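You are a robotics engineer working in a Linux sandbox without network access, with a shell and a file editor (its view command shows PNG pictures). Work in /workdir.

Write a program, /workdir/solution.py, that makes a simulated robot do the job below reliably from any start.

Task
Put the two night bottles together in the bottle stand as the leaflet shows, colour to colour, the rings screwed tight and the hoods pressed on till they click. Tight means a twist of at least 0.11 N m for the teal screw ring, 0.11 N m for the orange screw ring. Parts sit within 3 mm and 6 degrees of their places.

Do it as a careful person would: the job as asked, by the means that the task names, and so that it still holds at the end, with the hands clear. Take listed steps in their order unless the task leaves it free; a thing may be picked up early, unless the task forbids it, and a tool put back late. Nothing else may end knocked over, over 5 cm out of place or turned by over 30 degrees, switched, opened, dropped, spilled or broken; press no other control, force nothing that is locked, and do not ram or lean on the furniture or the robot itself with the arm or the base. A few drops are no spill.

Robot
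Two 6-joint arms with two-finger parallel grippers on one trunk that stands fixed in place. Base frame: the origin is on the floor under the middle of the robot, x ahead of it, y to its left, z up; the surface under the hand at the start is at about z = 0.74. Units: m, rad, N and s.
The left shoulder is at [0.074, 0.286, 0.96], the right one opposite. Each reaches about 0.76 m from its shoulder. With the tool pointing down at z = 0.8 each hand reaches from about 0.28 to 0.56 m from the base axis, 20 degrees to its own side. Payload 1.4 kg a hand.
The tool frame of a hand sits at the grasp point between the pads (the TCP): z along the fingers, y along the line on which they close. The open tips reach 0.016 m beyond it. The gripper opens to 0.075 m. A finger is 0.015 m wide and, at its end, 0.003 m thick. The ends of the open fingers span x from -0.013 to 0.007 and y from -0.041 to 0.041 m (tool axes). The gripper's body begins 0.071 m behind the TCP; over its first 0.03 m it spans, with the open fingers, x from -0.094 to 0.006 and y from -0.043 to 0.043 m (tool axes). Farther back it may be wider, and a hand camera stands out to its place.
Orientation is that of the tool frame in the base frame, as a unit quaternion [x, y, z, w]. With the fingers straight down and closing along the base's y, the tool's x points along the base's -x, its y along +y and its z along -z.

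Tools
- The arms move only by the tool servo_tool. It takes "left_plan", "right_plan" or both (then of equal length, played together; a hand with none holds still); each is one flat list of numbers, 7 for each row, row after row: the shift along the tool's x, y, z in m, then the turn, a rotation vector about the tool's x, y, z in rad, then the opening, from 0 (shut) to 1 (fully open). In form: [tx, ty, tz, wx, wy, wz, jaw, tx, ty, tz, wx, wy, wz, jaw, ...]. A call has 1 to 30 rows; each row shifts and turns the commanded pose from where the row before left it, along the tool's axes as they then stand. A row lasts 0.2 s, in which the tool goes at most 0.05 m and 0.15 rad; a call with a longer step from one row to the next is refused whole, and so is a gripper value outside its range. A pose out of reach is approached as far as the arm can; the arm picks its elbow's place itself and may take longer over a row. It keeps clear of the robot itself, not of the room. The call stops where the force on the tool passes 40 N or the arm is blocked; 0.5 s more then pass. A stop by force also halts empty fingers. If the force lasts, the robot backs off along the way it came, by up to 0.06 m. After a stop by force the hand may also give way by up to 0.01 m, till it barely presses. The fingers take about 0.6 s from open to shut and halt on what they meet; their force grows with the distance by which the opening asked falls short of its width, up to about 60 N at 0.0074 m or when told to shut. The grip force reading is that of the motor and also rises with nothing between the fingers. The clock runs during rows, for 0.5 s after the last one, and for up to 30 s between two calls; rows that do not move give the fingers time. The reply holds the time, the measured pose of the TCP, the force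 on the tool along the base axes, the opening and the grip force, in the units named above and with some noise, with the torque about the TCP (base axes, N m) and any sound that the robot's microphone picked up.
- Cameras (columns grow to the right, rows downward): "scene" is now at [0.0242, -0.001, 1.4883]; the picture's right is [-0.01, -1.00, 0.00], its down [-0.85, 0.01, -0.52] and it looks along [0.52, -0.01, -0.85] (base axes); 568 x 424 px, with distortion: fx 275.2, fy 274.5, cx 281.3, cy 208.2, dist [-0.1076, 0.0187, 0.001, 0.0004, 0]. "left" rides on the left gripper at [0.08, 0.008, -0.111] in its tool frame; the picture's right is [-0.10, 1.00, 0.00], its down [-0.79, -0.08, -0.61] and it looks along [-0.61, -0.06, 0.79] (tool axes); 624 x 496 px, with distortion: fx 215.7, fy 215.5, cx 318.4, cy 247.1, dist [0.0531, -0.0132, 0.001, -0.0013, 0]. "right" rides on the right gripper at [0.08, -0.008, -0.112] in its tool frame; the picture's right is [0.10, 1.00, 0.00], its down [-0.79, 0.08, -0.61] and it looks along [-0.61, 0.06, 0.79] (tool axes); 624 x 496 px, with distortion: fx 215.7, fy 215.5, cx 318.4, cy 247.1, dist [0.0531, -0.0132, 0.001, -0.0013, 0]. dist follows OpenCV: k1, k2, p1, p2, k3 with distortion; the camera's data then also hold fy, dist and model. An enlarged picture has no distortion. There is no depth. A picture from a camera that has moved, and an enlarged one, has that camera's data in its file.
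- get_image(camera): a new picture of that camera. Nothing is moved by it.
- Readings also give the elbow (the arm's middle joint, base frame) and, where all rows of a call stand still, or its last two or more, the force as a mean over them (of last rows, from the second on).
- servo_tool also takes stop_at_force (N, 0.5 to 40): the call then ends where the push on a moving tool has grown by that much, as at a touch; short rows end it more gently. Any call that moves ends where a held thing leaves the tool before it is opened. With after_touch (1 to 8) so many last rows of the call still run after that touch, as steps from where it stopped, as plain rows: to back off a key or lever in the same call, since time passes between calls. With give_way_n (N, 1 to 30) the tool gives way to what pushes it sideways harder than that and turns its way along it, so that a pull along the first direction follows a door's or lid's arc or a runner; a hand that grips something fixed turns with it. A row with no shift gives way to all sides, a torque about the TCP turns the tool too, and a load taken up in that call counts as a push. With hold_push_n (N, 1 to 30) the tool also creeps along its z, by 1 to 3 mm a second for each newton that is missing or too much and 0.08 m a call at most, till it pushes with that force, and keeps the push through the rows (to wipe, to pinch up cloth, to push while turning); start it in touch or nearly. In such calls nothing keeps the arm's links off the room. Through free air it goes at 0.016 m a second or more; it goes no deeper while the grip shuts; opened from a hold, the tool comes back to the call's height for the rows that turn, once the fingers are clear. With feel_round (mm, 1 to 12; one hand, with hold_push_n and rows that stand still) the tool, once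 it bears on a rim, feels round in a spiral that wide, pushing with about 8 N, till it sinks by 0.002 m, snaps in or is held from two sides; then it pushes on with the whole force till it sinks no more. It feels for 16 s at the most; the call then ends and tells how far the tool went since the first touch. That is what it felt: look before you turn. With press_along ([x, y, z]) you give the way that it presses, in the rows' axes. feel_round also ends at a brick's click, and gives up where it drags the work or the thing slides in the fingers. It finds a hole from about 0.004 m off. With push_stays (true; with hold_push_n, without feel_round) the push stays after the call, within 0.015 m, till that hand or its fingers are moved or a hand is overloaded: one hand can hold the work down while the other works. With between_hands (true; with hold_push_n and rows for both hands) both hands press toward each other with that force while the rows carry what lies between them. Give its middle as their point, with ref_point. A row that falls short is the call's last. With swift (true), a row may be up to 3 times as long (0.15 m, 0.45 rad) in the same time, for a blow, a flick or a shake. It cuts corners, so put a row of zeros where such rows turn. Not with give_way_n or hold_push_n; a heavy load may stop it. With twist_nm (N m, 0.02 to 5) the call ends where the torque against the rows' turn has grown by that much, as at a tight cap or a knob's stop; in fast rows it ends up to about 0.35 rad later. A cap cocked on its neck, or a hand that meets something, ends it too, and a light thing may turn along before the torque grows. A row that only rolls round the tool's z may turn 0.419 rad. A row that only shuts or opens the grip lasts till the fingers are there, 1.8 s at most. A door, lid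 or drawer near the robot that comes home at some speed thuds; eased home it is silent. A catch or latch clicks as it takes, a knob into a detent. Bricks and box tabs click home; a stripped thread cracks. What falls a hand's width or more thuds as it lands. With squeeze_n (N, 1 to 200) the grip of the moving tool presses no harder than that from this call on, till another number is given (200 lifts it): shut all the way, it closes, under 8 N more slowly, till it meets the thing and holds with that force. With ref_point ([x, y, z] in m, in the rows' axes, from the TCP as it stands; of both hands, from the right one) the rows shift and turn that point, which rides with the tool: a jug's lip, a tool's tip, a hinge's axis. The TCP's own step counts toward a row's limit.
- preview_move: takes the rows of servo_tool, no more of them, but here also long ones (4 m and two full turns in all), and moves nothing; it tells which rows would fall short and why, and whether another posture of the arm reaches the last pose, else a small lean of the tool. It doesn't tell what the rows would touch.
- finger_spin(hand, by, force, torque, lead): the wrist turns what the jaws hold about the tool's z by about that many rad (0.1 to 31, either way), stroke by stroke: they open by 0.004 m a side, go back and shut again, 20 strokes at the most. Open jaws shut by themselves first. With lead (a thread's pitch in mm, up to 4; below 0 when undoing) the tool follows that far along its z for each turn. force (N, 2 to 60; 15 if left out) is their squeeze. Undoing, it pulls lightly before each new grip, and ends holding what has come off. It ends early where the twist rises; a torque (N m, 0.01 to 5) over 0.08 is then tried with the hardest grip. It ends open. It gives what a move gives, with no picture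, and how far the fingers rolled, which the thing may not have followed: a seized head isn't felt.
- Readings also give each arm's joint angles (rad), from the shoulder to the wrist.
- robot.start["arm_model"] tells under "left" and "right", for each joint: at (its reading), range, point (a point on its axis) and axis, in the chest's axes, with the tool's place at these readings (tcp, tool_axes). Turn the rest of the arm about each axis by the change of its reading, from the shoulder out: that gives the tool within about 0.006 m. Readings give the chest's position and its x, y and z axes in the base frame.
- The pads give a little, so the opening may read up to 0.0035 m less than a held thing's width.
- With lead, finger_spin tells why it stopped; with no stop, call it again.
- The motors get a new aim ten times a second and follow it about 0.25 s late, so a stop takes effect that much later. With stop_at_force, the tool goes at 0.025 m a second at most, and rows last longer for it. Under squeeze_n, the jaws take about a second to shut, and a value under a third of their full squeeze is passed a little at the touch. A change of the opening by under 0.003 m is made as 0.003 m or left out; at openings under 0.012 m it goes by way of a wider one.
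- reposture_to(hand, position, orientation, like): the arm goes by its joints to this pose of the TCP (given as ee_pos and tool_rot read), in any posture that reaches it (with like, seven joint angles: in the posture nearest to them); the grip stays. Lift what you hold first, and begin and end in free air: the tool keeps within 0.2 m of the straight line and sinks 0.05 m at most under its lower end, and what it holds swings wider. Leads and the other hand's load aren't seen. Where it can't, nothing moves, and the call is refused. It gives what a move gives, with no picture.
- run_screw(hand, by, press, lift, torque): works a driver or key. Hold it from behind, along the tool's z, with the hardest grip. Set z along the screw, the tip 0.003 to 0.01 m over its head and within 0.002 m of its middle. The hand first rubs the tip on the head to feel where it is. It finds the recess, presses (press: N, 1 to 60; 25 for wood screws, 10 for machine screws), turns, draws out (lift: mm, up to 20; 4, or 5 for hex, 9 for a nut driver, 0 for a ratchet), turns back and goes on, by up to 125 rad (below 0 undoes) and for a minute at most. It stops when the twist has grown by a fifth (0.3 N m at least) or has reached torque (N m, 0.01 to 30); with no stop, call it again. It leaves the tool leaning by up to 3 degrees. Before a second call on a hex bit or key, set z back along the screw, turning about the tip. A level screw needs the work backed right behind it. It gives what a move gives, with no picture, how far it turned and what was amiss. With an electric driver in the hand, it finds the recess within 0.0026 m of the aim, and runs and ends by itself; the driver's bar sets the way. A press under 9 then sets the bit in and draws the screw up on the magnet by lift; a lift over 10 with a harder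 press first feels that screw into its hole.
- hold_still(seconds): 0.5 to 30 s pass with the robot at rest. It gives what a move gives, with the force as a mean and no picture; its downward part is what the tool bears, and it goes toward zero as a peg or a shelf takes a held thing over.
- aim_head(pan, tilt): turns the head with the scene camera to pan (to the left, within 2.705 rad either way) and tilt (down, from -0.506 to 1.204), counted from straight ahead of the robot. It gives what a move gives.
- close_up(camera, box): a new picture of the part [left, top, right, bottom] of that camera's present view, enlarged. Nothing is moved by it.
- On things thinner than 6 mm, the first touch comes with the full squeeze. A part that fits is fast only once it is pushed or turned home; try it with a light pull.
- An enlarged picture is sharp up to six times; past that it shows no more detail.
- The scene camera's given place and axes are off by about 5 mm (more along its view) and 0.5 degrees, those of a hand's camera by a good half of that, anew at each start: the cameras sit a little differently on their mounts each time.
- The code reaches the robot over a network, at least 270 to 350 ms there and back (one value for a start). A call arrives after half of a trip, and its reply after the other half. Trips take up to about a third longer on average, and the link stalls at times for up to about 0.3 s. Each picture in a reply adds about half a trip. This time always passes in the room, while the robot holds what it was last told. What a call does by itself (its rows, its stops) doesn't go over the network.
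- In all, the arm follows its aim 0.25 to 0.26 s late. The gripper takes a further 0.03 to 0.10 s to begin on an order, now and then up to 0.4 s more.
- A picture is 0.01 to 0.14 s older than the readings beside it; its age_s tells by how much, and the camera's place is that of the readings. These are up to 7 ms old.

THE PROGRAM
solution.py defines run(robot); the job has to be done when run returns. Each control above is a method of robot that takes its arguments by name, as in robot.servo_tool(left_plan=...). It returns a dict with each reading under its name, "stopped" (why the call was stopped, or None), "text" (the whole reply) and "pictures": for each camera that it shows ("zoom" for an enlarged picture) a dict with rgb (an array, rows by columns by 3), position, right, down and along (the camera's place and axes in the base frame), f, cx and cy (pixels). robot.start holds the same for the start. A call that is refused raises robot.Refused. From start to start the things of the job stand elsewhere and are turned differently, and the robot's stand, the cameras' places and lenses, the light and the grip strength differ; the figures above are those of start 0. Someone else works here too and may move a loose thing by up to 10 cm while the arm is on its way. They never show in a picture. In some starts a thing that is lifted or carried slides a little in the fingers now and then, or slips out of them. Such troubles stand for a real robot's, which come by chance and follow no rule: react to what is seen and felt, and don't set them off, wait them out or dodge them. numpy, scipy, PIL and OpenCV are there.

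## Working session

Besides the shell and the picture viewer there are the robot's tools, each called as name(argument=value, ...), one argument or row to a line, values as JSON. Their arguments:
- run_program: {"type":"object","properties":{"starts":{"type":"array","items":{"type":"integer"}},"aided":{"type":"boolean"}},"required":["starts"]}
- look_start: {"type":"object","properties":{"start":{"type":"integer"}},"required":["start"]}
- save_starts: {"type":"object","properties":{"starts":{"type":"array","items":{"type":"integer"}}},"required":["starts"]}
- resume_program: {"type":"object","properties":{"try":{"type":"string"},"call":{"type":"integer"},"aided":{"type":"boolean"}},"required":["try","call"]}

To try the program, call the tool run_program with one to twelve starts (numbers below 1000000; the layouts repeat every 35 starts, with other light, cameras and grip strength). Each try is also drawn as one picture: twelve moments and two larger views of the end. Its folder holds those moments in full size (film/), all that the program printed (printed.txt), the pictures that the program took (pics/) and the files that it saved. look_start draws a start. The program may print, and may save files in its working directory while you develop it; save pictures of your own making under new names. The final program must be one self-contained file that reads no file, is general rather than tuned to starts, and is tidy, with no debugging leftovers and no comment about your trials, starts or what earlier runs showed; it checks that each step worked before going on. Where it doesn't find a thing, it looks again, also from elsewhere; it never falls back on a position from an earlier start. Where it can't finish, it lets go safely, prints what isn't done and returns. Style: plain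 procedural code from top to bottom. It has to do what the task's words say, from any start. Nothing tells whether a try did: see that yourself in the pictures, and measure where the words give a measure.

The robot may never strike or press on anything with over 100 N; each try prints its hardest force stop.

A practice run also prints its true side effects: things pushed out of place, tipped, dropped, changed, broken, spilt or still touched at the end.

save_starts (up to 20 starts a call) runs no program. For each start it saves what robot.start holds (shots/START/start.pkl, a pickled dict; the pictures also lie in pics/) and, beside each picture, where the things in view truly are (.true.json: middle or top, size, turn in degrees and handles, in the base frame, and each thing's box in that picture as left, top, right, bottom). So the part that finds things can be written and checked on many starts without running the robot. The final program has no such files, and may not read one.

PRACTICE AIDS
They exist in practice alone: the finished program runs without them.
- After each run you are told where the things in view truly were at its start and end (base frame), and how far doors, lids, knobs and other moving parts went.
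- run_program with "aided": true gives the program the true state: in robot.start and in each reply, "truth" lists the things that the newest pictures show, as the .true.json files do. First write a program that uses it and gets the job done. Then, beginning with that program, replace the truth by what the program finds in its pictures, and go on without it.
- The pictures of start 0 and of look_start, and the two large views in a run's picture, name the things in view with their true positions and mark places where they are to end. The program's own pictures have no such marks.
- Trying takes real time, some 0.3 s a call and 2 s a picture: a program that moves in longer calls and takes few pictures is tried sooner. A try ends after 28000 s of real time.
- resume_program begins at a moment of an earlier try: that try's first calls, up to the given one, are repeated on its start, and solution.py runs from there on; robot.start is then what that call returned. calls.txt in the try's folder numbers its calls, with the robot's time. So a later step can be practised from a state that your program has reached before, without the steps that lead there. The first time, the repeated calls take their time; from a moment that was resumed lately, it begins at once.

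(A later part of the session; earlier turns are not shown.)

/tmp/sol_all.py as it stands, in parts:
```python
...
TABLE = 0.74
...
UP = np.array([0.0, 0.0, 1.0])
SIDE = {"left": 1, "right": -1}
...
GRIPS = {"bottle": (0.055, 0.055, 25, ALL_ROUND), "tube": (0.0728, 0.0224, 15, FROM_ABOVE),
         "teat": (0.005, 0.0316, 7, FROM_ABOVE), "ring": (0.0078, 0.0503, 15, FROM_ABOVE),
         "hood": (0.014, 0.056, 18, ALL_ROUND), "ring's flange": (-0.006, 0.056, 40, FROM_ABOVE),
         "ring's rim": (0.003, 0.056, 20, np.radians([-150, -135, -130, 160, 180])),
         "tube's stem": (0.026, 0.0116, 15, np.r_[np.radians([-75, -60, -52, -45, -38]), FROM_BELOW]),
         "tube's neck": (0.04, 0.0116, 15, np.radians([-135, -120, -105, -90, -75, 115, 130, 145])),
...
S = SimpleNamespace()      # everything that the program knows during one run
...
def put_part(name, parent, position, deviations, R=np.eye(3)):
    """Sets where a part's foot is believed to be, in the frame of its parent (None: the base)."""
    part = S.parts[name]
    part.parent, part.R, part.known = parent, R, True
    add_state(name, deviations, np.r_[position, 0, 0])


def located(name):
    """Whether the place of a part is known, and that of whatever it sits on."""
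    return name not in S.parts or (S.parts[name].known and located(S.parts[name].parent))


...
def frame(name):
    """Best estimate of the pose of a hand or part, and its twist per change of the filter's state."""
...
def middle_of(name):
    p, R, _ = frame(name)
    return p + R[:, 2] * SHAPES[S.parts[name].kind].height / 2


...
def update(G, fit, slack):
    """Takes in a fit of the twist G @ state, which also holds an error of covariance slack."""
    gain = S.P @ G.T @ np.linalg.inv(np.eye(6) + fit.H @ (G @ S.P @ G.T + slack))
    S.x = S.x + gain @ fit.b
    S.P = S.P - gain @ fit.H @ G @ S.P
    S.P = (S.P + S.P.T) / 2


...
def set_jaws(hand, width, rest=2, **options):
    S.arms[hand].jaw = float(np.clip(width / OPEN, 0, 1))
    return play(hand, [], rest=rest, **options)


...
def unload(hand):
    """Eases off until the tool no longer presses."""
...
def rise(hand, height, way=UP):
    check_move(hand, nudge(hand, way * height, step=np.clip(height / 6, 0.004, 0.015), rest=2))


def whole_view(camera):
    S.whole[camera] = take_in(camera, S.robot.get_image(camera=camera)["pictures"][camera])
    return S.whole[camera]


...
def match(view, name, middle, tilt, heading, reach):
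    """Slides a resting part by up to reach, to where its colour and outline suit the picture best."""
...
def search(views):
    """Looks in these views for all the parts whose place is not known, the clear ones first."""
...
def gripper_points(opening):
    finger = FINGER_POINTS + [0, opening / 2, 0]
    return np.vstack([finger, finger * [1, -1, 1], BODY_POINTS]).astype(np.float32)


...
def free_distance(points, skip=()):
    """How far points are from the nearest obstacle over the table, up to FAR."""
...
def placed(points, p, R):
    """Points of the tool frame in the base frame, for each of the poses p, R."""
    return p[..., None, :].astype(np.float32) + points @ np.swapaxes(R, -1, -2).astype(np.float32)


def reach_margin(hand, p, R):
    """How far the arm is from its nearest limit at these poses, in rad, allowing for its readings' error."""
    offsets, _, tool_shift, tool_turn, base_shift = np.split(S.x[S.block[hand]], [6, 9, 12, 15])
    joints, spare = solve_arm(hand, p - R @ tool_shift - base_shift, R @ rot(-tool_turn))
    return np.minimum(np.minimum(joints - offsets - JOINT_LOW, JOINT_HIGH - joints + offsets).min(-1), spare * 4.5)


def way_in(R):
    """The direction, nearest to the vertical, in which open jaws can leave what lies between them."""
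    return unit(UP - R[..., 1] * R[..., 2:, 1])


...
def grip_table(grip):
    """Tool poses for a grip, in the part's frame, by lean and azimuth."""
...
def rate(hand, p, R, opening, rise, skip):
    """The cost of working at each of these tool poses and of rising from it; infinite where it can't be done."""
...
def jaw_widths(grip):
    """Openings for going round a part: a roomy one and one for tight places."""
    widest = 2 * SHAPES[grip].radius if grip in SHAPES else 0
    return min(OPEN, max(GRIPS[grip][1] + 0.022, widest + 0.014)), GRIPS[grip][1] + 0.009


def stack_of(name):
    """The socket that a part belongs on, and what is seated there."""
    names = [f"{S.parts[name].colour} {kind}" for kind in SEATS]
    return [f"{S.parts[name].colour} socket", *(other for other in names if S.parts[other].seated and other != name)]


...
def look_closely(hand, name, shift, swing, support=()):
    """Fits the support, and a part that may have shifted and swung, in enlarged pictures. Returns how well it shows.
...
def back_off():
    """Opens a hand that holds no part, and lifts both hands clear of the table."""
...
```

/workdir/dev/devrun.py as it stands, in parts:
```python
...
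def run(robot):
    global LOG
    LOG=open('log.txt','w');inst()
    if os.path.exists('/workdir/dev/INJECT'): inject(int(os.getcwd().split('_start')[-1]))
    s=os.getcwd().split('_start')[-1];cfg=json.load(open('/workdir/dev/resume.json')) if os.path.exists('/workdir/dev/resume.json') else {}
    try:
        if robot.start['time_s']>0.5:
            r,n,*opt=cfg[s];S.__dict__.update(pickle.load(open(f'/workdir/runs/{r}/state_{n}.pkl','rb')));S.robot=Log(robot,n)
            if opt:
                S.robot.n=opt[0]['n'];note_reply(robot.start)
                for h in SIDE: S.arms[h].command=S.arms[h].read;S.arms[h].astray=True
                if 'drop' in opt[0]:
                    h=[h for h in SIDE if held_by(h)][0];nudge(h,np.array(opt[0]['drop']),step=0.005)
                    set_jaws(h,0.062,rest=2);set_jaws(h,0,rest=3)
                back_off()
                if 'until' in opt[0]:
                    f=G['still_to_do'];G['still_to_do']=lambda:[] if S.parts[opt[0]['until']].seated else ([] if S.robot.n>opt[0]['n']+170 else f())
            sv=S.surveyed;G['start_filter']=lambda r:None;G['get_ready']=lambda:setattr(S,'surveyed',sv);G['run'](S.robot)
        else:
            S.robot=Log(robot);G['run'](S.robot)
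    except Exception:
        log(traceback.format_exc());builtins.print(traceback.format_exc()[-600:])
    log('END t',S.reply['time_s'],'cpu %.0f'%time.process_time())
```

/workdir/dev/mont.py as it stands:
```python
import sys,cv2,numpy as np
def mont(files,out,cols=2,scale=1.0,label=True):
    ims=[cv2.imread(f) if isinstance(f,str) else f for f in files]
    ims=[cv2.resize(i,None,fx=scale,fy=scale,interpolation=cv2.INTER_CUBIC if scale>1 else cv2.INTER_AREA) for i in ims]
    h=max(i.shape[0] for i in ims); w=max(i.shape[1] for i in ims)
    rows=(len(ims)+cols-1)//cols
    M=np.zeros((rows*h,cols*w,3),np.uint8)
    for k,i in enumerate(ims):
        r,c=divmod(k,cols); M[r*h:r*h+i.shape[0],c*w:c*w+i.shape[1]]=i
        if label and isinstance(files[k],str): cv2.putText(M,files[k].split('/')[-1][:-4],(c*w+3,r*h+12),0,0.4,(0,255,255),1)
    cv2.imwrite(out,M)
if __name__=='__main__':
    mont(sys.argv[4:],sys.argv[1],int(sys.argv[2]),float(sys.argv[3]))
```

```bash
cd /workdir; show(){ awk -v a=$2 -v b=$3 '{n=substr($1,2)+0} n>=a&&n<=b' runs/$1/log.txt | grep -v "check \|travel" | cut -c1-250; echo; }; show 030_start15 340 385; show 034_start118 328 400; show 042_start105 464 492
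```

```text
#340   appr 23.0 True miss [0.1, -0.1, 0.3] rot 0.1 F [1.4, -0.1, 1.0] T [-0.04, 0.01, 0.05] o 0.0489/15.3
#342  look True teal ring tsoc:0.90/3 tbot:0.61/1 ttub:0.95/1 ttea:0.78/0 trin:0.72/1 | tbot:0.62/0 ttub:0.60/2 ttea:0.62/0 trin:0.76/0 x [6.6, -0.1, 23.3] [-0.1, -0.1] true [518, 154, 881] t0 est-true [-7.0, 2.6, -0.5]
#346   appr 12.0 True miss [0.0, 0.1, 0.8] rot 0.1 F [1.3, -0.5, 1.7] T [-0.03, 0.05, 0.03] o 0.0489/14.6
#349   appr 0 True miss [0.6, -0.2, -0.1] rot 0.3 F [0.2, -0.4, 4.0] T [-0.06, 0.08, -0.02] o 0.0489/15.3
#351  look True teal ring tsoc:0.89/4 tbot:0.58/5 trin:0.67/1 | tsoc:0.92/2 tbot:0.55/3 ttea:0.39/2 trin:0.84/5 x [8.2, -0.1, 21.2] [-0.3, 5.9] true [518, 154, 859] t5 est-true [-7.5, 2.0, -0.2]
#352   rise F [1.1, -0.4, -2.6] T [-0.08, -0.02, -0.02] o 0.0489/14.7
#353   appr 23.0 True miss [1.9, -0.9, 1.5] rot 1.7 F [5.7, -1.5, -0.0] T [-0.04, 0.08, -0.03] o 0.0489/14.7
#355  look True teal ring tsoc:0.84/3 tbot:0.61/3 ttub:0.70/1 ttea:0.76/6 trin:0.70/3 | tbot:0.60/1 ttub:0.58/2 ttea:0.66/16 trin:0.78/2 x [7.7, -0.1, 21.7] [-0.5, 4.9] true [516, 155, 878] t1 est-true [-7.4, 2.0, -0.5]
#359   appr 12.0 True miss [-0.4, -0.5, -0.4] rot 0.3 F [-0.2, 0.2, 1.7] T [0.05, 0.02, -0.05] o 0.0489/14.5
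#363   appr 0 True miss [-0.3, -0.5, 1.0] rot 0.4 F [-0.9, -0.1, 2.6] T [0.06, 0.06, 0.03] o 0.0489/15.3
#365  look True teal ring tsoc:0.87/3 tbot:0.53/13 trin:0.65/2 | tbot:0.56/3 ttea:0.42/4 trin:0.66/0 x [7.2, -0.1, 21.1] [-0.5, 4.4] true [519, 154, 858] t1 est-true [-7.7, 0.9, 0.4]
#365   unload from [509.0, 155.5, 872.1] F [-0.9, -0.1, 2.6] T [0.06, 0.06, 0.03] o 0.0489/15.3
#365   unloaded [509.0, 155.5, 872.1] F [-0.9, -0.1, 2.6] T [0.06, 0.06, 0.03] o 0.0489/15.3
#366   jaws 63.3 F [-2.2, 0.4, 1.3] T [0.07, 0.01, -0.01] o 0.0627/0.0
#367   rise F [0.2, 0.1, -2.4] T [0.05, -0.08, 0.03] o 0.0627/0.0
#369  look True teal ring tsoc:0.87/0 tbot:0.49/4 ttea:0.23/0! trin:0.70/0 | tsoc:0.95/2 tbot:0.51/8 ttea:0.54/6 trin:0.72/4 x [-0.3, -0.6, 94.9] [0.2, -0.3] true [519, 154, 857] t0 est-true [-8.3, 1.6, -0.5]
#369 CHECKPOINT next teal ring t 729.8 cpu 53
#369 strokes teal ring left [ 10.  70. 170.]
#374  watch True
#378   appr 12.0 True miss [-0.8, -0.8, 0.5] rot 0.3 F [6.6, -2.3, 0.5] T [-0.03, 0.07, 0.04] o 0.0747/0.1
#380  look True teal ring tsoc:0.90/6 tbot:0.63/4 ttea:0.36/0 trin:0.84/1 | tsoc:0.81/1 tbot:0.71/2 ttea:0.60/4 trin:0.76/6 x [-0.3, -0.1, 94.9] [-0.0, -0.0] true [519, 154, 857] t0 est-true [-8.5, 2.2, -0.6]
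#383   appr 0 True miss [2.2, -1.2, -0.0] rot 0.7 F [7.5, -2.4, 0.2] T [0.05, -0.01, 0.02] o 0.0747/0.0
#384   rise F [-0.2, 0.0, -1.9] T [0.01, -0.03, 0.0] o 0.0747/0.0

#328  look True teal ring tsoc:0.82/3 tbot:0.60/4 ttub:1.00/0 ttea:0.70/1 trin:0.68/1 | tbot:0.58/2 ttub:0.94/5 ttea:0.73/2 trin:0.92/0 x [11.3, 0.0, 21.5] [0.1, -0.2] true [457, -125, 880] t1 est-true [-6.4, 3.8, -0.2]
#333   appr 12.0 True miss [0.3, -0.0, 1.1] rot 0.2 F [-0.4, 0.3, 0.6] T [0.06, 0.01, -0.04] o 0.0488/15.5
#338   appr 0 True miss [-1.6, 3.3, 0.4] rot 1.3 F [-0.4, 0.2, 3.4] T [-0.01, 0.06, -0.01] o 0.0488/15.3
#340  look True teal ring tsoc:0.82/5 tbot:0.59/17 trin:0.67/3 | tbot:0.64/6 ttub:0.07/0! ttea:0.35/1 trin:0.70/1 x [11.9, 0.0, 19.8] [-0.0, 9.1] true [457, -127, 859] t7 est-true [-7.1, 3.2, -0.3]
#341   rise F [0.4, -0.1, -2.5] T [-0.05, -0.02, 0.0] o 0.0488/15.2
#341   appr 23.0 True miss [-1.7, 3.8, -0.5] rot 8.1 F [0.4, -0.1, -2.5] T [-0.05, -0.02, 0.0] o 0.0488/15.2
#343  look True teal ring tsoc:0.87/4 tbot:0.67/3 ttub:0.82/5 ttea:0.26/3! trin:0.68/4 | tbot:0.60/6 ttub:0.68/3 ttea:0.75/3 trin:0.75/1 x [11.8, 0.0, 20.2] [-0.1, 9.0] true [455, -125, 878] t9 est-true [-6.9, 3.1, -0.9]
#348   appr 12.0 True miss [0.6, -0.1, 3.3] rot 0.4 F [3.7, -4.4, -0.7] T [0.02, 0.05, 0.05] o 0.0488/15.4
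#349   rise F [0.2, -0.3, -3.2] T [-0.06, -0.05, 0.02] o 0.0488/15.8
#355   appr 12.0 True miss [-0.4, 0.8, 0.3] rot 0.1 F [0.0, 0.2, 2.3] T [0.03, 0.04, -0.05] o 0.0488/15.4
#360   appr 0 False miss [-4.0, 6.0, -2.0] rot 2.0 F [-2.3, 2.4, 7.2] T [0.05, 0.16, -0.06] o 0.0488/15.2
#362  look True teal ring tsoc:0.81/11 tbot:0.43/5 trin:0.70/0 | tbot:0.60/1 ttea:0.20/5! trin:0.65/2 x [11.8, 0.1, 19.7] [-0.1, 17.4] true [460, -129, 862] t6 est-true [-5.8, 4.3, -0.6]
#363   rise F [0.3, -0.0, -2.8] T [-0.07, -0.03, -0.04] o 0.0488/16.0
#363   appr 23.0 True miss [-4.7, 3.6, 4.1] rot 7.9 F [0.3, -0.0, -2.8] T [-0.07, -0.03, -0.04] o 0.0488/16.0
#365  look True teal ring tsoc:0.89/5 tbot:0.64/4 ttub:0.80/5 ttea:0.33/12 trin:0.78/9 | tbot:0.59/1 ttub:0.50/4 ttea:0.75/20 trin:0.61/3 x [12.2, 0.1, 18.3] [-0.3, 19.8] true [458, -126, 873] t12 est-true [-7.6, 2.6, -0.1]
#367   appr 12.0 True miss [-0.5, 0.3, 0.1] rot 0.5 F [3.4, -4.0, -1.4] T [0.08, 0.05, 0.04] o 0.0488/16.0
#372   appr 0 True miss [0.1, 0.5, -0.3] rot 0.1 F [0.2, 0.1, 2.2] T [0.06, 0.05, 0.06] o 0.049/15.8
#374  look True teal ring tsoc:0.87/4 tbot:0.68/6 trin:0.72/5 | tbot:0.50/2 ttea:0.34/3 trin:0.62/2 x [13.0, 0.0, 17.6] [-0.4, 21.2] true [455, -123, 858] t2 est-true [-7.4, 1.7, -0.4]
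#374   unload from [442.5, -115.6, 869.6] F [0.2, 0.1, 2.2] T [0.06, 0.05, 0.06] o 0.049/15.8
#374   unloaded [442.5, -115.6, 869.6] F [0.2, 0.1, 2.2] T [0.06, 0.05, 0.06] o 0.049/15.8
#375   jaws 63.3 F [-1.3, 1.4, 1.5] T [0.08, 0.02, 0.03] o 0.0629/0.0
#376   rise F [0.4, -0.5, -2.8] T [-0.04, -0.07, 0.04] o 0.0629/0.0
#378  look True teal ring tsoc:0.84/4 tbot:0.49/12 ttea:0.40/1 trin:0.72/1 | tbot:0.65/3 ttea:0.39/0 trin:0.66/0 x [-0.8, 0.6, 95.3] [-0.2, -0.0] true [453, -122, 857] t0 est-true [-7.1, 2.1, -0.4]
#378 CHECKPOINT next teal ring t 748.7 cpu 57
#378 strokes teal ring right [ 10. 110. 180.]
#385  watch True
#389   appr 12.0 True miss [0.5, -0.3, -0.8] rot 0.4 F [-0.2, 0.3, 1.6] T [-0.02, 0.06, -0.03] o 0.0747/0.0
#391  look True teal ring tsoc:0.95/7 tbot:0.44/3 ttea:0.57/0 trin:0.89/0 | tsoc:0.86/0 tbot:0.63/4 ttea:0.59/10 trin:0.70/3 x [-0.5, 0.2, 94.8] [-0.0, 0.0] true [453, -122, 857] t0 est-true [-6.2, 1.3, -0.8]
#395   appr 0 True miss [-0.2, 0.2, -0.7] rot 0.2 F [-0.6, -0.1, 1.4] T [-0.01, 0.03, 0.0] o 0.0747/0.0
#396   jaws 0 F [0.9, 0.5, 2.6] T [-0.01, 0.09, 0.0] o 0.0558/36.8
#397   bear 13 [446.5, -122.1, 857.4] F [1.3, 0.9, 12.3] T [-0.04, 0.19, 0.03] o 0.0558/36.8
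#398   press [446.5, -121.9, 856.5] F [1.4, 0.5, 15.9] T [0.05, 0.14, 0.06] o 0.0557/37.2
#399   unload from [445.4, -120.8, 854.6] F [1.5, 2.0, 18.3] T [-0.07, 0.07, 0.06] o 0.0557/36.8
#400   bear -13 [445.6, -120.4, 856.5] F [-0.8, 0.0, 6.6] T [-0.06, 0.09, 0.05] o 0.0557/36.7

#464   appr 12.0 True miss [-0.7, -0.7, -0.1] rot 0.3 F [-0.2, 0.1, 2.1] T [-0.07, 0.02, 0.02] o 0.0518/15.4
#469   appr 0 False miss [-4.0, -4.2, -1.3] rot 1.1 F [-1.7, -1.8, 7.6] T [-0.13, 0.03, 0.0] o 0.0518/15.9
#471  look 0.7931126966075372 orange ring osoc:0.94/5 obot:0.38/10 orin:0.79/3 | obot:0.57/3 otea:0.42/7 orin:0.28/2! x [2.5, -0.4, 25.3] [-0.8, 23.9] true [367, -25, 860] t5 est-true [-3.8, 8.9, -1.5]
#472   rise F [0.4, 0.1, -3.2] T [0.0, -0.05, 0.0] o 0.0518/15.5
#473   appr 23.0 True miss [2.0, 0.0, 0.9] rot 1.7 F [3.2, 2.3, -0.6] T [-0.05, 0.01, 0.01] o 0.0518/15.6
#475  look 0.7690663610993483 orange ring osoc:0.94/3 obot:0.55/5 otub:0.88/2 otea:0.77/6 orin:0.77/4 | obot:0.71/1 otub:0.82/7 otea:0.69/2 orin:0.38/12! x [3.5, -0.4, 24.4] [-0.9, 23.9] true [359, -31, 879] t3 est-true [-3.1, 9.6, -1.7]
#480   appr 12.0 True miss [-0.3, 0.1, 0.8] rot 0.3 F [-1.0, -1.4, 1.7] T [0.04, 0.03, -0.04] o 0.0518/15.6
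#484   appr 0 True miss [-0.8, 0.4, -0.5] rot 0.5 F [-0.2, -0.4, 3.0] T [-0.08, 0.02, -0.02] o 0.0518/15.8
#486  look 0.8239866637402999 orange ring osoc:0.92/10 obot:0.46/12 otea:0.36/0 orin:0.82/4 | obot:0.56/1 otea:0.37/3 orin:0.24/2! x [3.1, -0.4, 24.7] [-1.1, 23.4] true [362, -29, 859] t2 est-true [-3.5, 9.4, -0.9]
#486   unload from [347.1, -29.0, 869.6] F [-0.2, -0.4, 3.0] T [-0.08, 0.02, -0.02] o 0.0518/15.8
#486   unloaded [347.1, -29.0, 869.6] F [-0.2, -0.4, 3.0] T [-0.08, 0.02, -0.02] o 0.0518/15.8
#487   jaws 63.3 F [-0.2, -0.1, 2.5] T [-0.02, 0.01, 0.01] o 0.0626/0.0
#488   rise F [0.1, 0.7, -2.6] T [0.04, -0.04, 0.01] o 0.0626/0.0
#490  look 0.8173756368528842 orange ring osoc:0.97/1 obot:0.62/8 otea:0.34/0 orin:0.82/1 | obot:0.55/4 otea:0.33/1 orin:0.70/0 x [-0.5, 0.2, 95.2] [-0.2, -0.3] true [362, -30, 857] t0 est-true [-3.6, 9.8, -0.9]
#490 CHECKPOINT next teal ring t 1030.9 cpu 95
#490 strokes orange ring right [ 10. 130. 180.]
```

```bash
cd /workdir; cat > dev/jam.py <<'E'
import re,glob,collections,numpy as np
rows=[]
for f in sorted(glob.glob('runs/03[0-6]_*/log.txt')+glob.glob('runs/04[2]_*/log.txt'))+['136']:
    if f=='136':
        L=[l for l in open('runs/042_start136/log.txt').read().split('\n') if l and int(l.split()[0][1:])<477]+open('runs/044_start136/log.txt').read().split('\n');f='runs/044_start136/log.txt'
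    else: L=open(f).read().split('\n')
    cur=None;off={};pk={};line=None
    for i,l in enumerate(L):
        m=re.match(r'#(\d+) pick (\w+ \w+) (\w+) .*lean (-?\d+)',l)
        if m: pk[m[2]]=(m[3],int(m[4]))
        m=re.match(r'#(\d+) seat (\w+) (\w+)',l)
        if m: cur=(m[2],m[3])
        if 'CHECKPOINT' in l: cur=None
        m=re.match(r'#(\d+)  look \S+ (\w+) (teat|tube) .* x (\[.*?\]) ',l)
        if m and i+1<len(L) and 'CHECKPOINT' in L[i+1]: off[m[2],m[3]]=np.array(eval(m[4])[:2])
        m=re.match(r'#(\d+)   appr 0 (\w+) miss (\[.*?\]) rot ([\d.]+) F (\[.*?\])',l)
        if m and cur and cur[1]==__import__('sys').argv[1] and ' look ' in L[i+1] and ' '.join(cur) in pk:
            t=re.search(r'x (\[.*?\]) (\[.*?\]) true (\[.*?\]) t(\d+)',L[i+1])
            if not t: continue
            hand,lean=pk[' '.join(cur)];c=np.array(eval(t[3])[:2]);u=c-[60,300*(1 if hand=='left' else -1)];u=u/np.linalg.norm(u);v=np.array([-u[1],u[0]])
            m0=re.search(r'miss (\[.*?\])',L[i-1]);a=-np.array(eval(m0[1])[:2]);b=-np.array(eval(m[3])[:2]);o=off.get((cur[0],'teat' if cur[1]!='teat' else 'tube'),np.zeros(2))
            rows.append((o@u,o@v,a@u,a@v,b@u,b@v,eval(t[2])[1],eval(m[5])[2],int(t[4]),lean,'rise' in L[i+2],f[5:-8]+'#'+m[1]))
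A=np.array([r[:10] for r in rows],float);print(len(A));print('below out/side, before out/side, after out/side, swing, F, tilt, lean');print('mean',A.mean(0).round(2));print('std ',A.std(0).round(2))
for r in rows:
    if r[10] or abs(r[6])>1.5 or r[7]>3.5 or r[8]>2: print(np.round(r[:10],1),r[10:])
E
python dev/jam.py ring; python dev/jam.py teat
```

```text
Traceback (most recent call last):
  File "/workdir/dev/jam.py", line 21, in <module>
    m0=re.search(r'miss (\[.*?\])',L[i-1]);a=-np.array(eval(m0[1])[:2]);b=-np.array(eval(m[3])[:2]);o=off.get((cur[0],'teat' if cur[1]!='teat' else 'tube'),np.zeros(2))
                                                            ~~^^^
TypeError: 'NoneType' object is not subscriptable
Traceback (most recent call last):
  File "/workdir/dev/jam.py", line 21, in <module>
    m0=re.search(r'miss (\[.*?\])',L[i-1]);a=-np.array(eval(m0[1])[:2]);b=-np.array(eval(m[3])[:2]);o=off.get((cur[0],'teat' if cur[1]!='teat' else 'tube'),np.zeros(2))
                                                            ~~^^^
TypeError: 'NoneType' object is not subscriptable
```

```bash
cd /workdir; sed -i "s/m0=re.search(r'miss (\\\\\[.\*?\\\\\])',L\[i-1\])/m0=re.search(r'miss (\\\\[.*?\\\\])',[x for x in L[:i] if ' appr ' in x][-1])/" dev/jam.py; grep -n "m0=" dev/jam.py | cut -c1-140; python dev/jam.py ring; python dev/jam.py teat
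```

```text
21:            m0=re.search(r'miss (\[.*?\])',[x for x in L[:i] if ' appr ' in x][-1]);a=-np.array(eval(m0[1])[:2]);b=-np.array(eval(m[3])[:
110
below out/side, before out/side, after out/side, swing, F, tilt, lean
mean [ 1.000e-02  6.000e-02 -7.000e-02  1.000e-02  2.700e-01  4.000e-02
  1.260e+00  2.240e+00  8.400e-01  1.825e+01]
std  [ 0.61  0.62  0.45  0.45  1.26  0.69  4.24  1.37  1.22 13.36]
[-1.  -0.9  0.  -0.1 -0.6  0.   5.9  4.   5.  20. ] (True, '030_start15#349')
[-1.  -0.9  0.2  0.6  0.1  0.6  4.4  2.6  1.  20. ] (False, '030_start15#363')
[-0.8  0.4  0.1 -0.   1.9  1.2  2.   3.1  1.  36. ] (False, '030_start20#460')
[ 0.2 -0.1  0.1  0.1 -0.3 -0.4  0.9  6.   0.  10. ] (False, '030_start21#521')
[ 0.5 -0.1 -0.4 -0.4 -1.1  0.2 -2.1  3.2  3.   0. ] (False, '030_start25#418')
[-0.7  0.2  0.4  0.4  1.4 -1.   1.8  2.2  0.  10. ] (False, '032_start31#355')
[ 0.6 -0.6 -0.2 -0.9  2.3 -2.1  0.1  7.4  1.  20. ] (True, '034_start113#360')
[ 0.6 -0.6 -0.4  0.2 -0.1 -0.7  0.2  3.9  0.  20. ] (False, '034_start113#378')
[ 0.5 -0.2 -0.1  0.7 -1.2  0.3 -1.   7.1  1.   0. ] (False, '034_start115#392')
[-0.2 -0.6 -0.2 -0.2  3.5 -1.1  9.1  3.4  7.  36. ] (True, '034_start118#338')
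[-0.2 -0.6  0.9 -0.3  7.1 -1.2 17.4  7.2  6.  36. ] (True, '034_start118#360')
[-0.2 -0.6  0.6  0.2  0.3 -0.4 21.2  2.2  2.  36. ] (False, '034_start118#372')
[ 0.6 -0.4 -0.2  0.7  0.1 -0.3  3.3  1.8  2.   0. ] (False, '034_start123#345')
[-0.6 -0.3 -0.4  0.7 -0.  -1.   2.1  1.8  0.  20. ] (False, '034_start124#364')
[ 0.6 -0.3  0.4  0.4  0.9  0.   0.6  4.   0.  20. ] (False, '034_start124#474')
[ 0.1  0.9 -0.1  0.1 -0.5  1.1 -2.9  2.   0.  20. ] (False, '036_start132#471')
[ 0.6 -0.5 -0.2  0.4 -0.5 -0.2 -1.8  2.   2.  28. ] (False, '036_start135#408')
[-0.7  0.5 -0.1 -0.2  1.2  0.4  3.4  2.4  2.  36. ] (False, '036_start138#545')
[ 1.2  2.5  1.   0.1  5.8  0.5 23.9  7.6  5.  20. ] (True, '042_start105#469')
[ 1.2  2.5  0.2 -0.3  0.3 -0.8 23.4  3.   2.  20. ] (False, '042_start105#484')
[ 0.7  0.2 -0.1 -0.6  0.7 -0.5 -1.6  2.4  1.   0. ] (False, '042_start106#533')
[ 1.6  1.2  0.5 -0.5  0.4  1.3  2.6  2.   1.  20. ] (False, '042_start136#628')
[ 1.6  1.2 -0.7 -0.4  4.4 -0.3  7.1  5.7  5.  28. ] (True, '044_start136#677')
110
below out/side, before out/side, after out/side, swing, F, tilt, lean
mean [ 0.06 -0.08 -0.13 -0.05  0.38 -0.04  0.72  1.89  1.75 18.46]
std  [ 0.59  0.62  0.45  0.4   1.52  0.85  2.54  1.32  3.57 14.39]
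[ 0.1  0.  -0.5 -0.1  3.3  0.3  2.4  1.8  1.  36. ] (False, '030_start15#297')
[ 0.   0.7 -0.  -0.9 -0.4 -1.7 -1.7  0.3  1.   0. ] (False, '030_start20#289')
[ 0.9  0.8 -0.5  0.   0.6 -1.2  3.6  3.7  1.   0. ] (False, '030_start24#318')
[-0.1 -0.6  0.2 -0.5  2.1  0.8  8.2  2.4  6.  20. ] (False, '030_start25#325')
[ 0.7 -0.  -0.2  0.6  2.1 -0.3  1.1  2.8  6.  36. ] (False, '030_start30#298')
[ 1.  -0.7  0.2  0.2  7.3  0.5 13.6  4.8 13.  43. ] (True, '032_start10#257')
[ 1.  -0.7 -0.1 -0.2 -0.9 -0.1 14.3  2.5  0.  43. ] (False, '032_start10#270')
[ 0.3  1.2 -0.3 -0.4  0.8 -0.2  3.   1.1  0.  10. ] (False, '032_start21#262')
[ 0.4 -0.1  0.1  0.2 -0.5  1.3  2.1  2.1  3.  28. ] (False, '032_start21#313')
[-1.  -0.1 -0.3  0.6  0.3  0.1  0.1  0.9  3.   0. ] (False, '032_start31#305')
[-0.9  0.6 -0.3 -0.1  0.2  0.3  5.7  2.4  6.  28. ] (False, '032_start32#292')
[ 0.6 -0.2  0.8  0.3 -1.2  0.6  3.7  0.3  1.  10. ] (False, '032_start73#253')
[-0.4 -0.1  0.1 -0.4  0.9  0.8  2.   0.7  2.  20. ] (False, '032_start81#277')
[ 0.3 -0.4  0.7 -0.5  0.3 -0.4  3.8  1.9  3.  28. ] (False, '032_start86#266')
[ 0.4  0.8 -0.1 -0.3 -1.2  1.3 -0.9  1.6  4.  28. ] (False, '032_start86#311')
[ 0.1 -0.9  0.4  0.3  0.  -1.  -1.5  1.9  3.  20. ] (False, '034_start114#357')
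[-0.2 -0.6 -0.7  0.   8.9  3.8 -0.7  7.8 29.  48. ] (True, '034_start115#322')
[-0.2 -0.6 -0.3  0.3 -0.5 -0.2  5.9  2.8 10.  48. ] (False, '034_start115#335')
[-0.2  0.7 -0.4  0.   1.9 -0.8  3.4  2.6  4.  20. ] (False, '034_start118#285')
[ 0.5 -0.7 -0.8  0.1  4.6 -0.5  0.7  7.4  3.  28. ] (True, '034_start127#264')
[ 0.5 -0.7  0.   0.   5.8  0.3  3.8  9.  18.  28. ] (False, '034_start127#277')
[ 0.9  0.8  0.6  0.4 -0.2 -1.  -2.4  0.   2.   0. ] (False, '034_start127#320')
[ 0.6 -0.1  0.   0.   0.1  1.9  1.7  1.9  1.  20. ] (False, '036_start130#327')
[ 0.5 -0.7 -0.7 -0.5 -0.3 -0.5  2.1  2.1  1.  36. ] (False, '036_start132#260')
[-1.3  0.8 -0.8  0.   1.3  0.9  1.6 -0.1  3.  20. ] (False, '036_start132#304')
[ 0.5 -0.7  0.6  0.3  1.3 -0.7  6.7  6.7  0.  10. ] (False, '036_start133#272')
[-0.9  0.6  0.4 -0.4  0.1  0.6 -0.6  1.6  4.  20. ] (False, '036_start134#291')
[-0.6 -0.7  0.4 -0.   2.2 -0.4  2.1  1.3  2.  28. ] (False, '036_start135#316')
[-1.4 -0.1  0.3 -0.1  0.4  0.5  2.1  2.2  1.  28. ] (False, '036_start137#282')
[ 0.7  0.9 -0.4 -0.1 -0.  -0.5  3.9  2.   3.  10. ] (False, '042_start105#334')
[-0.9 -0.5 -0.8 -0.4 -1.7 -2.3 -2.6  1.9  0.  28. ] (False, '042_start106#382')
[ 0.4 -0.8  0.4  0.3 -0.   0.2 -1.6  2.4  0.  90. ] (False, '042_start106#438')
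[ 0.1  0.7 -0.3 -0.5 -0.6 -0.1  2.8  1.3  1.  10. ] (False, '042_start108#330')
```

```bash
cd /workdir; f=$(ls shots/*/pics/*scene.true.json 2>/dev/null| head -1); [ -z "$f" ] && f=$(find shots -name "*.true.json" | head -1); head -c 700 $f; echo; ls runs/036_start130/pics | head -5; ls runs/036_start130/pics/*.true.json | wc -l
```

```text
{"time_s": 0.0, "things": [{"name": "bottle stand", "centre": [0.371, 0.025, 0.758], "size": [0.21, 0.104, 0.036], "yaw": -105.0, "tilt": 0, "foot_top_z": [0.74, 0.776], "box": [235, 225, 310, 263]}, {"name": "teal wide bottle", "centre": [0.509, -0.089, 0.79], "size": [0.055, 0.055, 0.1], "yaw": 102.0, "tilt": 0, "foot_top_z": [0.74, 0.84], "box": [300, 176, 320, 208]}, {"name": "vent tube", "centre": [0.451, -0.321, 0.779], "size": [0.042, 0.042, 0.079], "yaw": 59.0, "tilt": 0, "foot_top_z": [0.74, 0.819], "box": [382, 199, 398, 217]}, {"name": "wide teat", "centre": [0.541, 0.184, 0.759], "size": [0.042, 0.042, 0.038], "yaw": -144.0, "tilt": 0, "foot_top_z": [0.74, 0.778], "box": [218, 18
000_left.json
000_left.png
000_right.json
000_right.png
000_scene.json
0ls: cannot access 'runs/036_start130/pics/*.true.json': No such file or directory
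```

```bash
cd /workdir; cat > dev/jam2.py <<'E'
import re,glob,collections,numpy as np
D=collections.defaultdict(list)
for f in sorted(glob.glob('runs/03[0-6]_*/log.txt')):
    L=open(f).read().split('\n');cur=None;pk={};e1=None
    for i,l in enumerate(L):
        m=re.match(r'#(\d+) pick (\w+ \w+) (\w+) .*lean (-?\d+)',l)
        if m: pk[m[2]]=(m[3],int(m[4]))
        m=re.match(r'#(\d+) seat (\w+) (\w+)',l)
        if m: cur=(m[2],m[3]);looks=[];ap=[]
        if cur and ' appr ' in l: ap.append((l.split()[2],np.array(eval(re.search(r'miss (\[.*?\])',l)[1]))))
        m=re.match(r'#(\d+)  look .* true (\[.*?\]) t\d+ est-true (\[.*?\])',l)
        if m and cur: looks.append((np.array(eval(m[2])),np.array(eval(m[3]))))
        if 'CHECKPOINT' in l:
            if cur and len(looks)==4 and ' look ' in L[i-1] and ' '.join(cur) in pk:
                hand,lean=pk[' '.join(cur)];u=looks[-1][0][:2]-[60,300*(1 if hand=='left' else -1)];u=u/np.linalg.norm(u);v=np.array([-u[1],u[0]])
                d=-(looks[1][1]-looks[3][1])[:2];dr=(ap[-2][1]-ap[-1][1])[:2]
                if np.abs(d).max()<5: D[cur[1]].append((d@u,d@v,dr@u,dr@v,lean))
            cur=None
for k,v in D.items():
    a=np.array(v);print(k,len(a),'true-minus-believed out/side, drift out/side: mean',a.mean(0).round(2),'std',a.std(0).round(2))
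    for lo,hi in((-99,12),(12,25),(25,99)):
        s=a[(a[:,4]>lo)&(a[:,4]<=hi)];print('    lean',lo,hi,len(s),s.mean(0).round(2),s.std(0).round(2))
E
python dev/jam2.py
```

```text
bottle 96 true-minus-believed out/side, drift out/side: mean [ 2.000e-01  1.000e-02 -1.000e-02 -7.000e-02  1.944e+01] std [ 0.59  0.68  0.78  0.84 13.61]
    lean -99 12 34 [ 0.02 -0.    0.11 -0.16  3.24] [0.55 0.59 0.74 0.82 4.68]
    lean 12 25 18 [ 0.16  0.12  0.11 -0.06 20.  ] [0.56 0.7  0.92 0.66 0.  ]
    lean 25 99 44 [ 3.400e-01 -1.000e-02 -1.500e-01  0.000e+00  3.173e+01] [0.59 0.73 0.73 0.91 5.76]
tube 93 true-minus-believed out/side, drift out/side: mean [ 0.04 -0.18  0.16 -0.07 24.73] std [ 0.58  0.52  0.56  0.67 17.82]
    lean -99 12 26 [ 0.08 -0.25  0.13 -0.03  5.  ] [ 0.76  0.61  0.51  0.46 10.83]
    lean 12 25 19 [ 4.e-02 -7.e-02  2.e-01 -1.e-02  2.e+01] [0.57 0.34 0.43 0.67 0.  ]
    lean 25 99 48 [ 2.000e-02 -1.900e-01  1.600e-01 -1.100e-01  3.729e+01] [ 0.46  0.52  0.62  0.75 13.21]
teat 93 true-minus-believed out/side, drift out/side: mean [ 1.100e-01  7.000e-02  3.000e-01 -1.000e-02  1.625e+01] std [ 0.71  1.    0.92  0.8  12.02]
    lean -99 12 37 [ 0.01  0.26  0.07 -0.13  3.24] [0.8  0.92 0.77 0.76 4.68]
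    lean 12 25 32 [ 2.3e-01 -1.0e-02  4.9e-01  1.0e-02  2.0e+01] [0.71 0.77 0.87 0.91 0.  ]
    lean 25 99 24 [ 0.1  -0.1   0.39  0.13 31.29] [0.52 1.29 1.11 0.66 4.46]
ring 91 true-minus-believed out/side, drift out/side: mean [ 0.24  0.04  0.16  0.07 17.69] std [ 0.76  0.83  0.81  0.59 13.65]
    lean -99 12 39 [ 0.08 -0.07  0.16 -0.09  3.85] [0.65 0.82 0.79 0.49 4.87]
    lean 12 25 18 [ 0.31  0.26  0.11  0.02 20.  ] [0.73 0.83 0.63 0.6  0.  ]
    lean 25 99 34 [ 0.38  0.06  0.19  0.27 32.35] [0.86 0.81 0.9  0.62 5.83]
hood 81 true-minus-believed out/side, drift out/side: mean [-0.06  0.16  0.42  0.09 21.57] std [ 0.61  0.75  0.65  0.63 11.86]
    lean -99 12 24 [-0.12 -0.03  0.49  0.07  6.46] [0.46 0.73 0.67 0.51 6.2 ]
    lean 12 25 16 [ 0.08  0.23  0.1   0.27 20.  ] [0.67 0.85 0.56 0.62 0.  ]
    lean 25 99 41 [-8.000e-02  2.400e-01  5.000e-01  2.000e-02  3.102e+01] [0.66 0.71 0.63 0.67 5.58]
```

```bash
cd /workdir; cat > dev/r110.py <<'E'
from load import *
S.__dict__.update(pickle.load(open('/workdir/runs/045_start110/state_479.pkl','rb')))
n='orange teat';p,R,_=frame(n);print(p,R[:,2])
for k in S.parts:
    if located(k) and S.parts[k].parent is None: print(k,middle_of(k))
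P,Rr=grip_table('teat');P=p+P@R.T;Rr=R@Rr
for hand in SIDE:
    way=way_in(Rr);margin=np.min([reach_margin(hand,P+s,Rr) for s in (-0.004*UP,way*0.04,UP*0.045)],0)
    for op in jaw_widths('teat'):
        pts=gripper_points(op);need=np.interp(pts[:,2],[-0.06,0.01],[0.007,0.002])
        ot=(P[...,2:]+Rr[...,2,:]@pts.T-TABLE-need).min(-1)
        print(hand,op,'margin',(margin>0.03).sum(),'way',((margin>0.03)&(way[...,2]>0.5)&(Rr[...,2,2]<0.1)).sum(),'table',((margin>0.03)&(way[...,2]>0.5)&(Rr[...,2,2]<0.1)&(ot>-0.0035)).sum(),np.isfinite(rate(hand,P,Rr,op,0.045,[n])).sum())
        ok=(way[...,2]>0.5)&(Rr[...,2,2]<0.1)&(ot>-0.0035)
        for i,j in np.argwhere(ok): 
            if margin[i,j]>-0.1: print('   lean',round(np.degrees(GRIPS['teat'][3][i])),'az',j*10,'margin %.2f'%margin[i,j],'z',Rr[i,j,:,2].round(2),'room %.1f'%(1000*(free_distance(placed(pts,P[i,j],Rr[i,j]),[n])-need).min()))
E
cd dev; python r110.py; cd ..; python dev/mont.py v/a.png 2 1.2 runs/045_start110/o{468,470}.jpg
```

```text
[ 0.6233 -0.1163  0.7589] [-0.773   0.4761 -0.4192]
teal socket [ 0.3588 -0.0485  0.7585]
teal ring [0.3721 0.3187 0.7484]
teal hood [0.5771 0.1618 0.7661]
teal sleeve [0.5752 0.0104 0.7772]
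orange socket [ 0.4696 -0.039   0.7585]
orange teat [ 0.6087 -0.1072  0.7509]
orange ring [ 0.6293 -0.2562  0.7486]
orange hood [ 0.5316 -0.2492  0.7659]
orange sleeve [0.5752 0.0781 0.7771]
left 0.056 margin 24 way 11 table 0 0
left 0.040600000000000004 margin 24 way 11 table 0 0
right 0.056 margin 7 way 7 table 0 0
   lean 90 az 160 margin -0.07 z [ 0.26 -0.37 -0.89] room -6.5
right 0.040600000000000004 margin 7 way 7 table 0 0
   lean 90 az 160 margin -0.07 z [ 0.26 -0.37 -0.89] room -6.5[ WARN:0@0.007] global loadsave.cpp:275 findDecoder imread_('runs/045_start110/o468.jpg'): can't open/read file: check file path/integrity
Traceback (most recent call last):
  File "/workdir/dev/mont.py", line 13, in <module>
    mont(sys.argv[4:],sys.argv[1],int(sys.argv[2]),float(sys.argv[3]))
    ~~~~^^^^^^^^^^^^^^^^^^^^^^^^^^^^^^^^^^^^^^^^^^^^^^^^^^^^^^^^^^^^^^
  File "/workdir/dev/mont.py", line 4, in mont
    ims=[cv2.resize(i,None,fx=scale,fy=scale,interpolation=cv2.INTER_CUBIC if scale>1 else cv2.INTER_AREA) for i in ims]
         ~~~~~~~~~~^^^^^^^^^^^^^^^^^^^^^^^^^^^^^^^^^^^^^^^^^^^^^^^^^^^^^^^^^^^^^^^^^^^^^^^^^^^^^^^^^^^^^^^
cv2.error: OpenCV(4.12.0) /io/opencv/modules/imgproc/src/resize.cpp:4208: error: (-215:Assertion failed) !ssize.empty() in function 'resize'
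```

View /workdir/v/a.png

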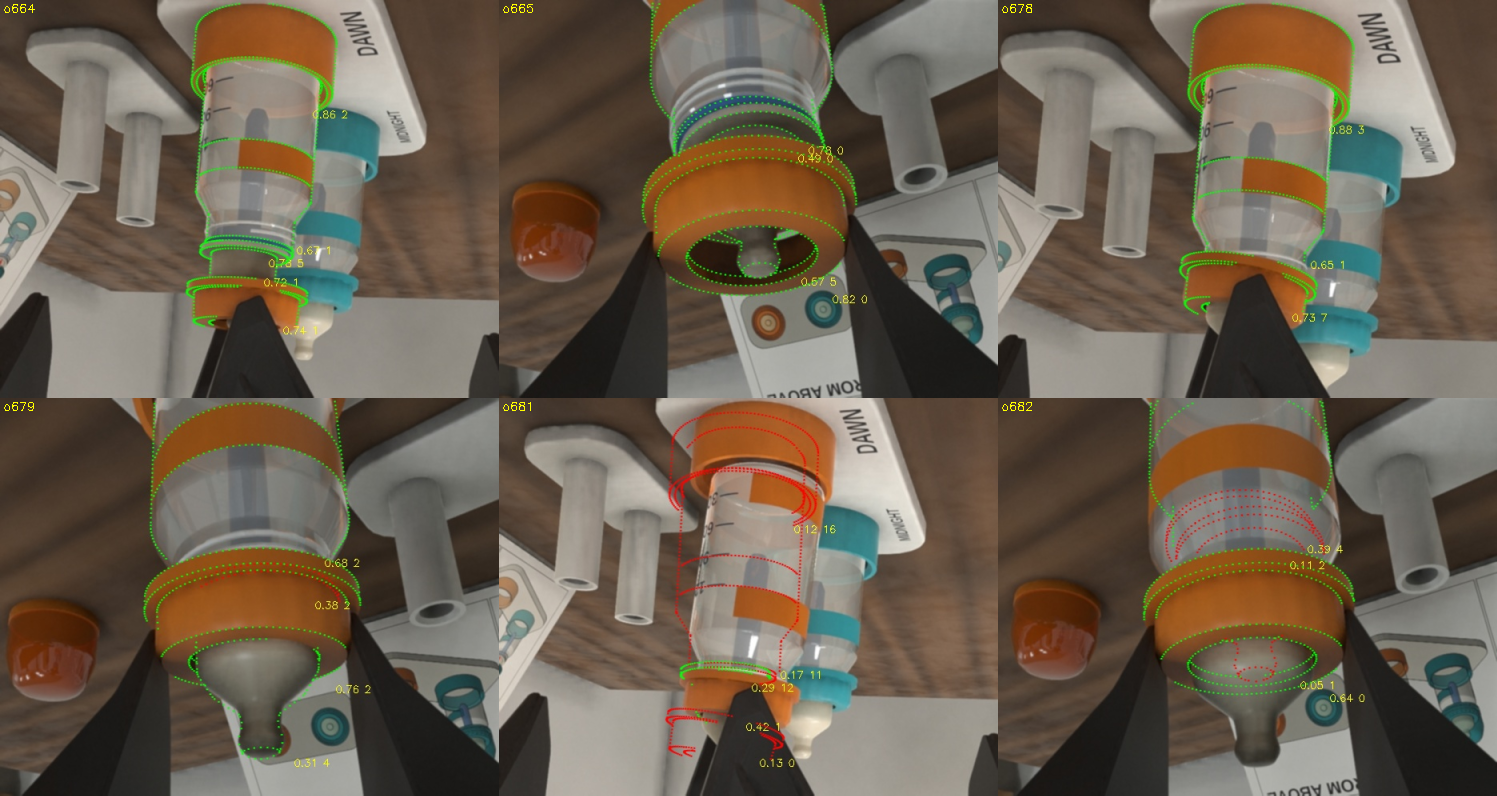

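```bash
cd /workdir; python - <<'E'
p='dev/devrun.py';s=open(p).read()
s=s.replace("                back_off()\n","                exec(opt[0].get('exec','back_off()'),G)\n")
s=s.replace("""G['still_to_do']=lambda:[] if S.parts[opt[0]['until']].seated else""","""G['still_to_do']=lambda:[] if getattr(S.parts[opt[0]['until']],opt[0].get('flag','seated')) else""")
open(p,'w').write(s)
import json
code='''
S.arms['left'].jaw=0.0;S.arms['right'].watching=True
unload('left');set_jaws('left',0.0633,rest=4)
put_part('orange ring','orange bottle',UP*SEATS['ring'][1],[0.0005]*3+[0.005]*2)
rise('left',0.05)
whole_view('left');whole_view('right')
look_closely('left','orange ring',0.002,0.09,stack_of('orange ring'))
S.surveyed=True
'''
json.dump({"136":["044_start136",618,{"n":679,"exec":code,"until":"orange ring","flag":"done"}]},open('dev/resume.json','w'))
E
sed -n '675,682p' runs/044_start136/calls.txt | cut -c1-120
```

```text
675 1483.5 s servo_tool
676 1485.4 s servo_tool
677 1487.5 s servo_tool
678 1487.9 s close_up
679 1488.5 s close_up
680 1493.3 s servo_tool
681 1493.7 s close_up
682 1494.3 s close_up
```

```bash
cd /workdir; sed -i 's/"n": 679/"n": 677/' dev/resume.json; cat dev/resume.json; cat solution.py
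```

```text
{"136": ["044_start136", 618, {"n": 677, "exec": "\nS.arms['left'].jaw=0.0;S.arms['right'].watching=True\nunload('left');set_jaws('left',0.0633,rest=4)\nput_part('orange ring','orange bottle',UP*SEATS['ring'][1],[0.0005]*3+[0.005]*2)\nrise('left',0.05)\nwhole_view('left');whole_view('right')\nlook_closely('left','orange ring',0.002,0.09,stack_of('orange ring'))\nS.surveyed=True\n", "until": "orange ring", "flag": "done"}]}import sys; sys.path.insert(0,'/workdir/dev')
from devrun import run
```

resume_program(
  try="044_start136",
  call=677,
  aided=true,
)

```text
start 136: the program ran to its end; ended at 1697 s after 86 calls; force stops 0; side effects: none; picture: runs/046_start136/film.png
truly, at the start (base frame, m): bottle stand middle [0.454, 0.1, 0.758], turned -90.0 degrees; teal wide bottle middle [0.588, 0.229, 0.79], turned 117.0 degrees; vent tube middle [0.347, -0.016, 0.779], turned 121.0 degrees; wide teat middle [0.446, 0.421, 0.759], turned -28.0 degrees; orange wide bottle middle [0.619, -0.039, 0.79], turned 84.0 degrees; vent tube middle [0.491, -0.083, 0.779], turned 68.0 degrees; wide teat middle [0.353, -0.108, 0.759], turned 164.0 degrees; teal screw ring middle [0.542, 0.325, 0.748], turned -145.0 degrees; teal bottle hood middle [0.266, 0.292, 0.767], turned -144.0 degrees; orange screw ring middle [0.375, -0.193, 0.748], turned 1.0 degrees; orange bottle hood middle [0.551, -0.175, 0.767], turned 21.0 degrees; tube holder middle [0.57, 0.1, 0.777], turned -90.0 degrees
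truly, at the end (base frame, m): bottle stand middle [0.454, 0.1, 0.758], turned -90.0 degrees; teal wide bottle middle [0.461, 0.156, 0.802], turned 100.0 degrees; vent tube middle [0.46, 0.156, 0.825], turned 136.0 degrees; wide teat middle [0.46, 0.156, 0.873], turned -73.0 degrees; orange wide bottle middle [0.46, 0.042, 0.802], turned 0.0 degrees; vent tube middle [0.46, 0.041, 0.825], turned 90.0 degrees; wide teat middle [0.46, 0.041, 0.873], turned 152.0 degrees; teal screw ring middle [0.461, 0.156, 0.852], turned 23.0 degrees; teal bottle hood middle [0.266, 0.292, 0.767], turned -144.0 degrees; orange screw ring middle [0.46, 0.042, 0.852], turned -104.0 degrees; orange bottle hood middle [0.551, -0.175, 0.767], turned 21.0 degrees
#763 Both bottles are put together.
```

```bash
cd /workdir; grep -v "travel\|unload\|bear\|check " runs/046_start136/log.txt | cut -c1-250 | head -24
```

```text
#680   jaws 63.3 F [-2.7, 1.8, -0.4] T [0.0, -0.09, 0.03] o 0.0631/0.1
#681   rise F [0.4, -0.4, -2.5] T [0.01, -0.05, 0.01] o 0.0631/0.0
#685  look 0.7572353836903772 orange ring osoc:0.92/0 obot:0.50/2 otea:0.24/2! orin:0.76/1 | obot:0.76/4 otea:0.30/4 orin:0.71/0 x [0.7, 0.1, 95.3] [-0.2, 0.0] true [461, 44, 857] t0 est-true [-8.8, 10.2, -0.6]
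#685 CHECKPOINT next orange ring t 1494.5 cpu 2
#692  watch True
#694  look 0.7790652235995982 orange ring osoc:0.91/8 obot:0.62/6 otea:0.17/1! orin:0.78/1 | osoc:0.91/3 obot:0.71/9 otea:0.29/1! orin:0.70/1 x [0.4, -0.2, 95.1] [-0.1, -0.1] true [461, 44, 857] t0 est-true [-8.9, 9.9, -0.9]
#694 CHECKPOINT next orange ring t 1514.9 cpu 5
#694 strokes orange ring left [ 10.  50. 180.]
#699  watch True
#704   appr 12.0 True miss [0.2, -1.1, 1.8] rot 0.4 F [6.2, -4.1, 0.1] T [0.0, 0.08, 0.01] o 0.0749/0.0
#706  look 0.728829188992286 orange ring osoc:0.90/4 obot:0.63/11 otea:0.33/3 orin:0.73/1 | osoc:0.90/2 obot:0.66/7 otea:0.37/13 orin:0.69/0 x [0.7, -0.2, 95.0] [0.0, 0.1] true [461, 44, 857] t0 est-true [-9.0, 9.8, -0.9]
#710   appr 0 True miss [-1.4, 0.5, -0.5] rot 0.2 F [-6.5, 4.3, -0.6] T [0.02, -0.05, 0.04] o 0.0749/0.1
#711   jaws 0 F [0.5, -0.6, 3.5] T [-0.02, -0.06, 0.05] o 0.0557/36.1
#713   press [451.9, 53.1, 856.5] F [0.2, 0.1, 15.6] T [-0.12, -0.22, -0.03] o 0.0557/36.1
#718   jaws 75.0 F [-6.1, 4.0, -0.2] T [-0.03, 0.02, 0.04] o 0.0746/0.1
#719   rise F [-4.5, 3.1, -1.2] T [-0.02, 0.0, 0.05] o 0.0746/0.0
#723  look 0.7156655966181799 orange ring osoc:0.89/2 obot:0.61/1 otea:0.41/0 orin:0.72/0 | osoc:0.90/1 obot:0.66/6 otea:0.40/1 orin:0.69/2 x [0.5, -0.0, 93.2] [-0.0, 0.1] true [461, 44, 855] t0 est-true [-8.9, 9.7, -0.8]
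#727   appr 0 True miss [0.0, -0.7, 2.7] rot 0.3 F [4.1, -3.0, 0.6] T [-0.02, -0.01, 0.04] o 0.0746/0.1
#728   jaws 0 F [1.0, -0.8, 0.1] T [-0.02, 0.08, 0.0] o 0.0557/36.4
#730   press [450.6, 54.3, 850.2] F [1.6, -1.1, 15.9] T [0.03, 0.18, 0.0] o 0.0557/36.2
#735   jaws 75.0 F [1.5, -1.0, 1.7] T [-0.05, 0.04, 0.04] o 0.0746/0.2
#736   rise F [-3.1, 2.1, -1.1] T [-0.03, 0.02, 0.05] o 0.0746/0.1
#740  look 0.6946224521879322 orange ring osoc:0.89/2 obot:0.62/4 otea:0.54/0 orin:0.69/0 | osoc:0.89/0 obot:0.66/5 otea:0.48/6 orin:0.69/3 x [0.5, 0.2, 91.6] [0.0, 0.1] true [461, 45, 853] t0 est-true [-8.7, 9.0, -0.4]
#741   appr 0 True miss [3.5, -1.1, 1.3] rot 0.9 F [7.0, -4.7, 0.0] T [0.02, 0.06, -0.04] o 0.0746/0.0
```

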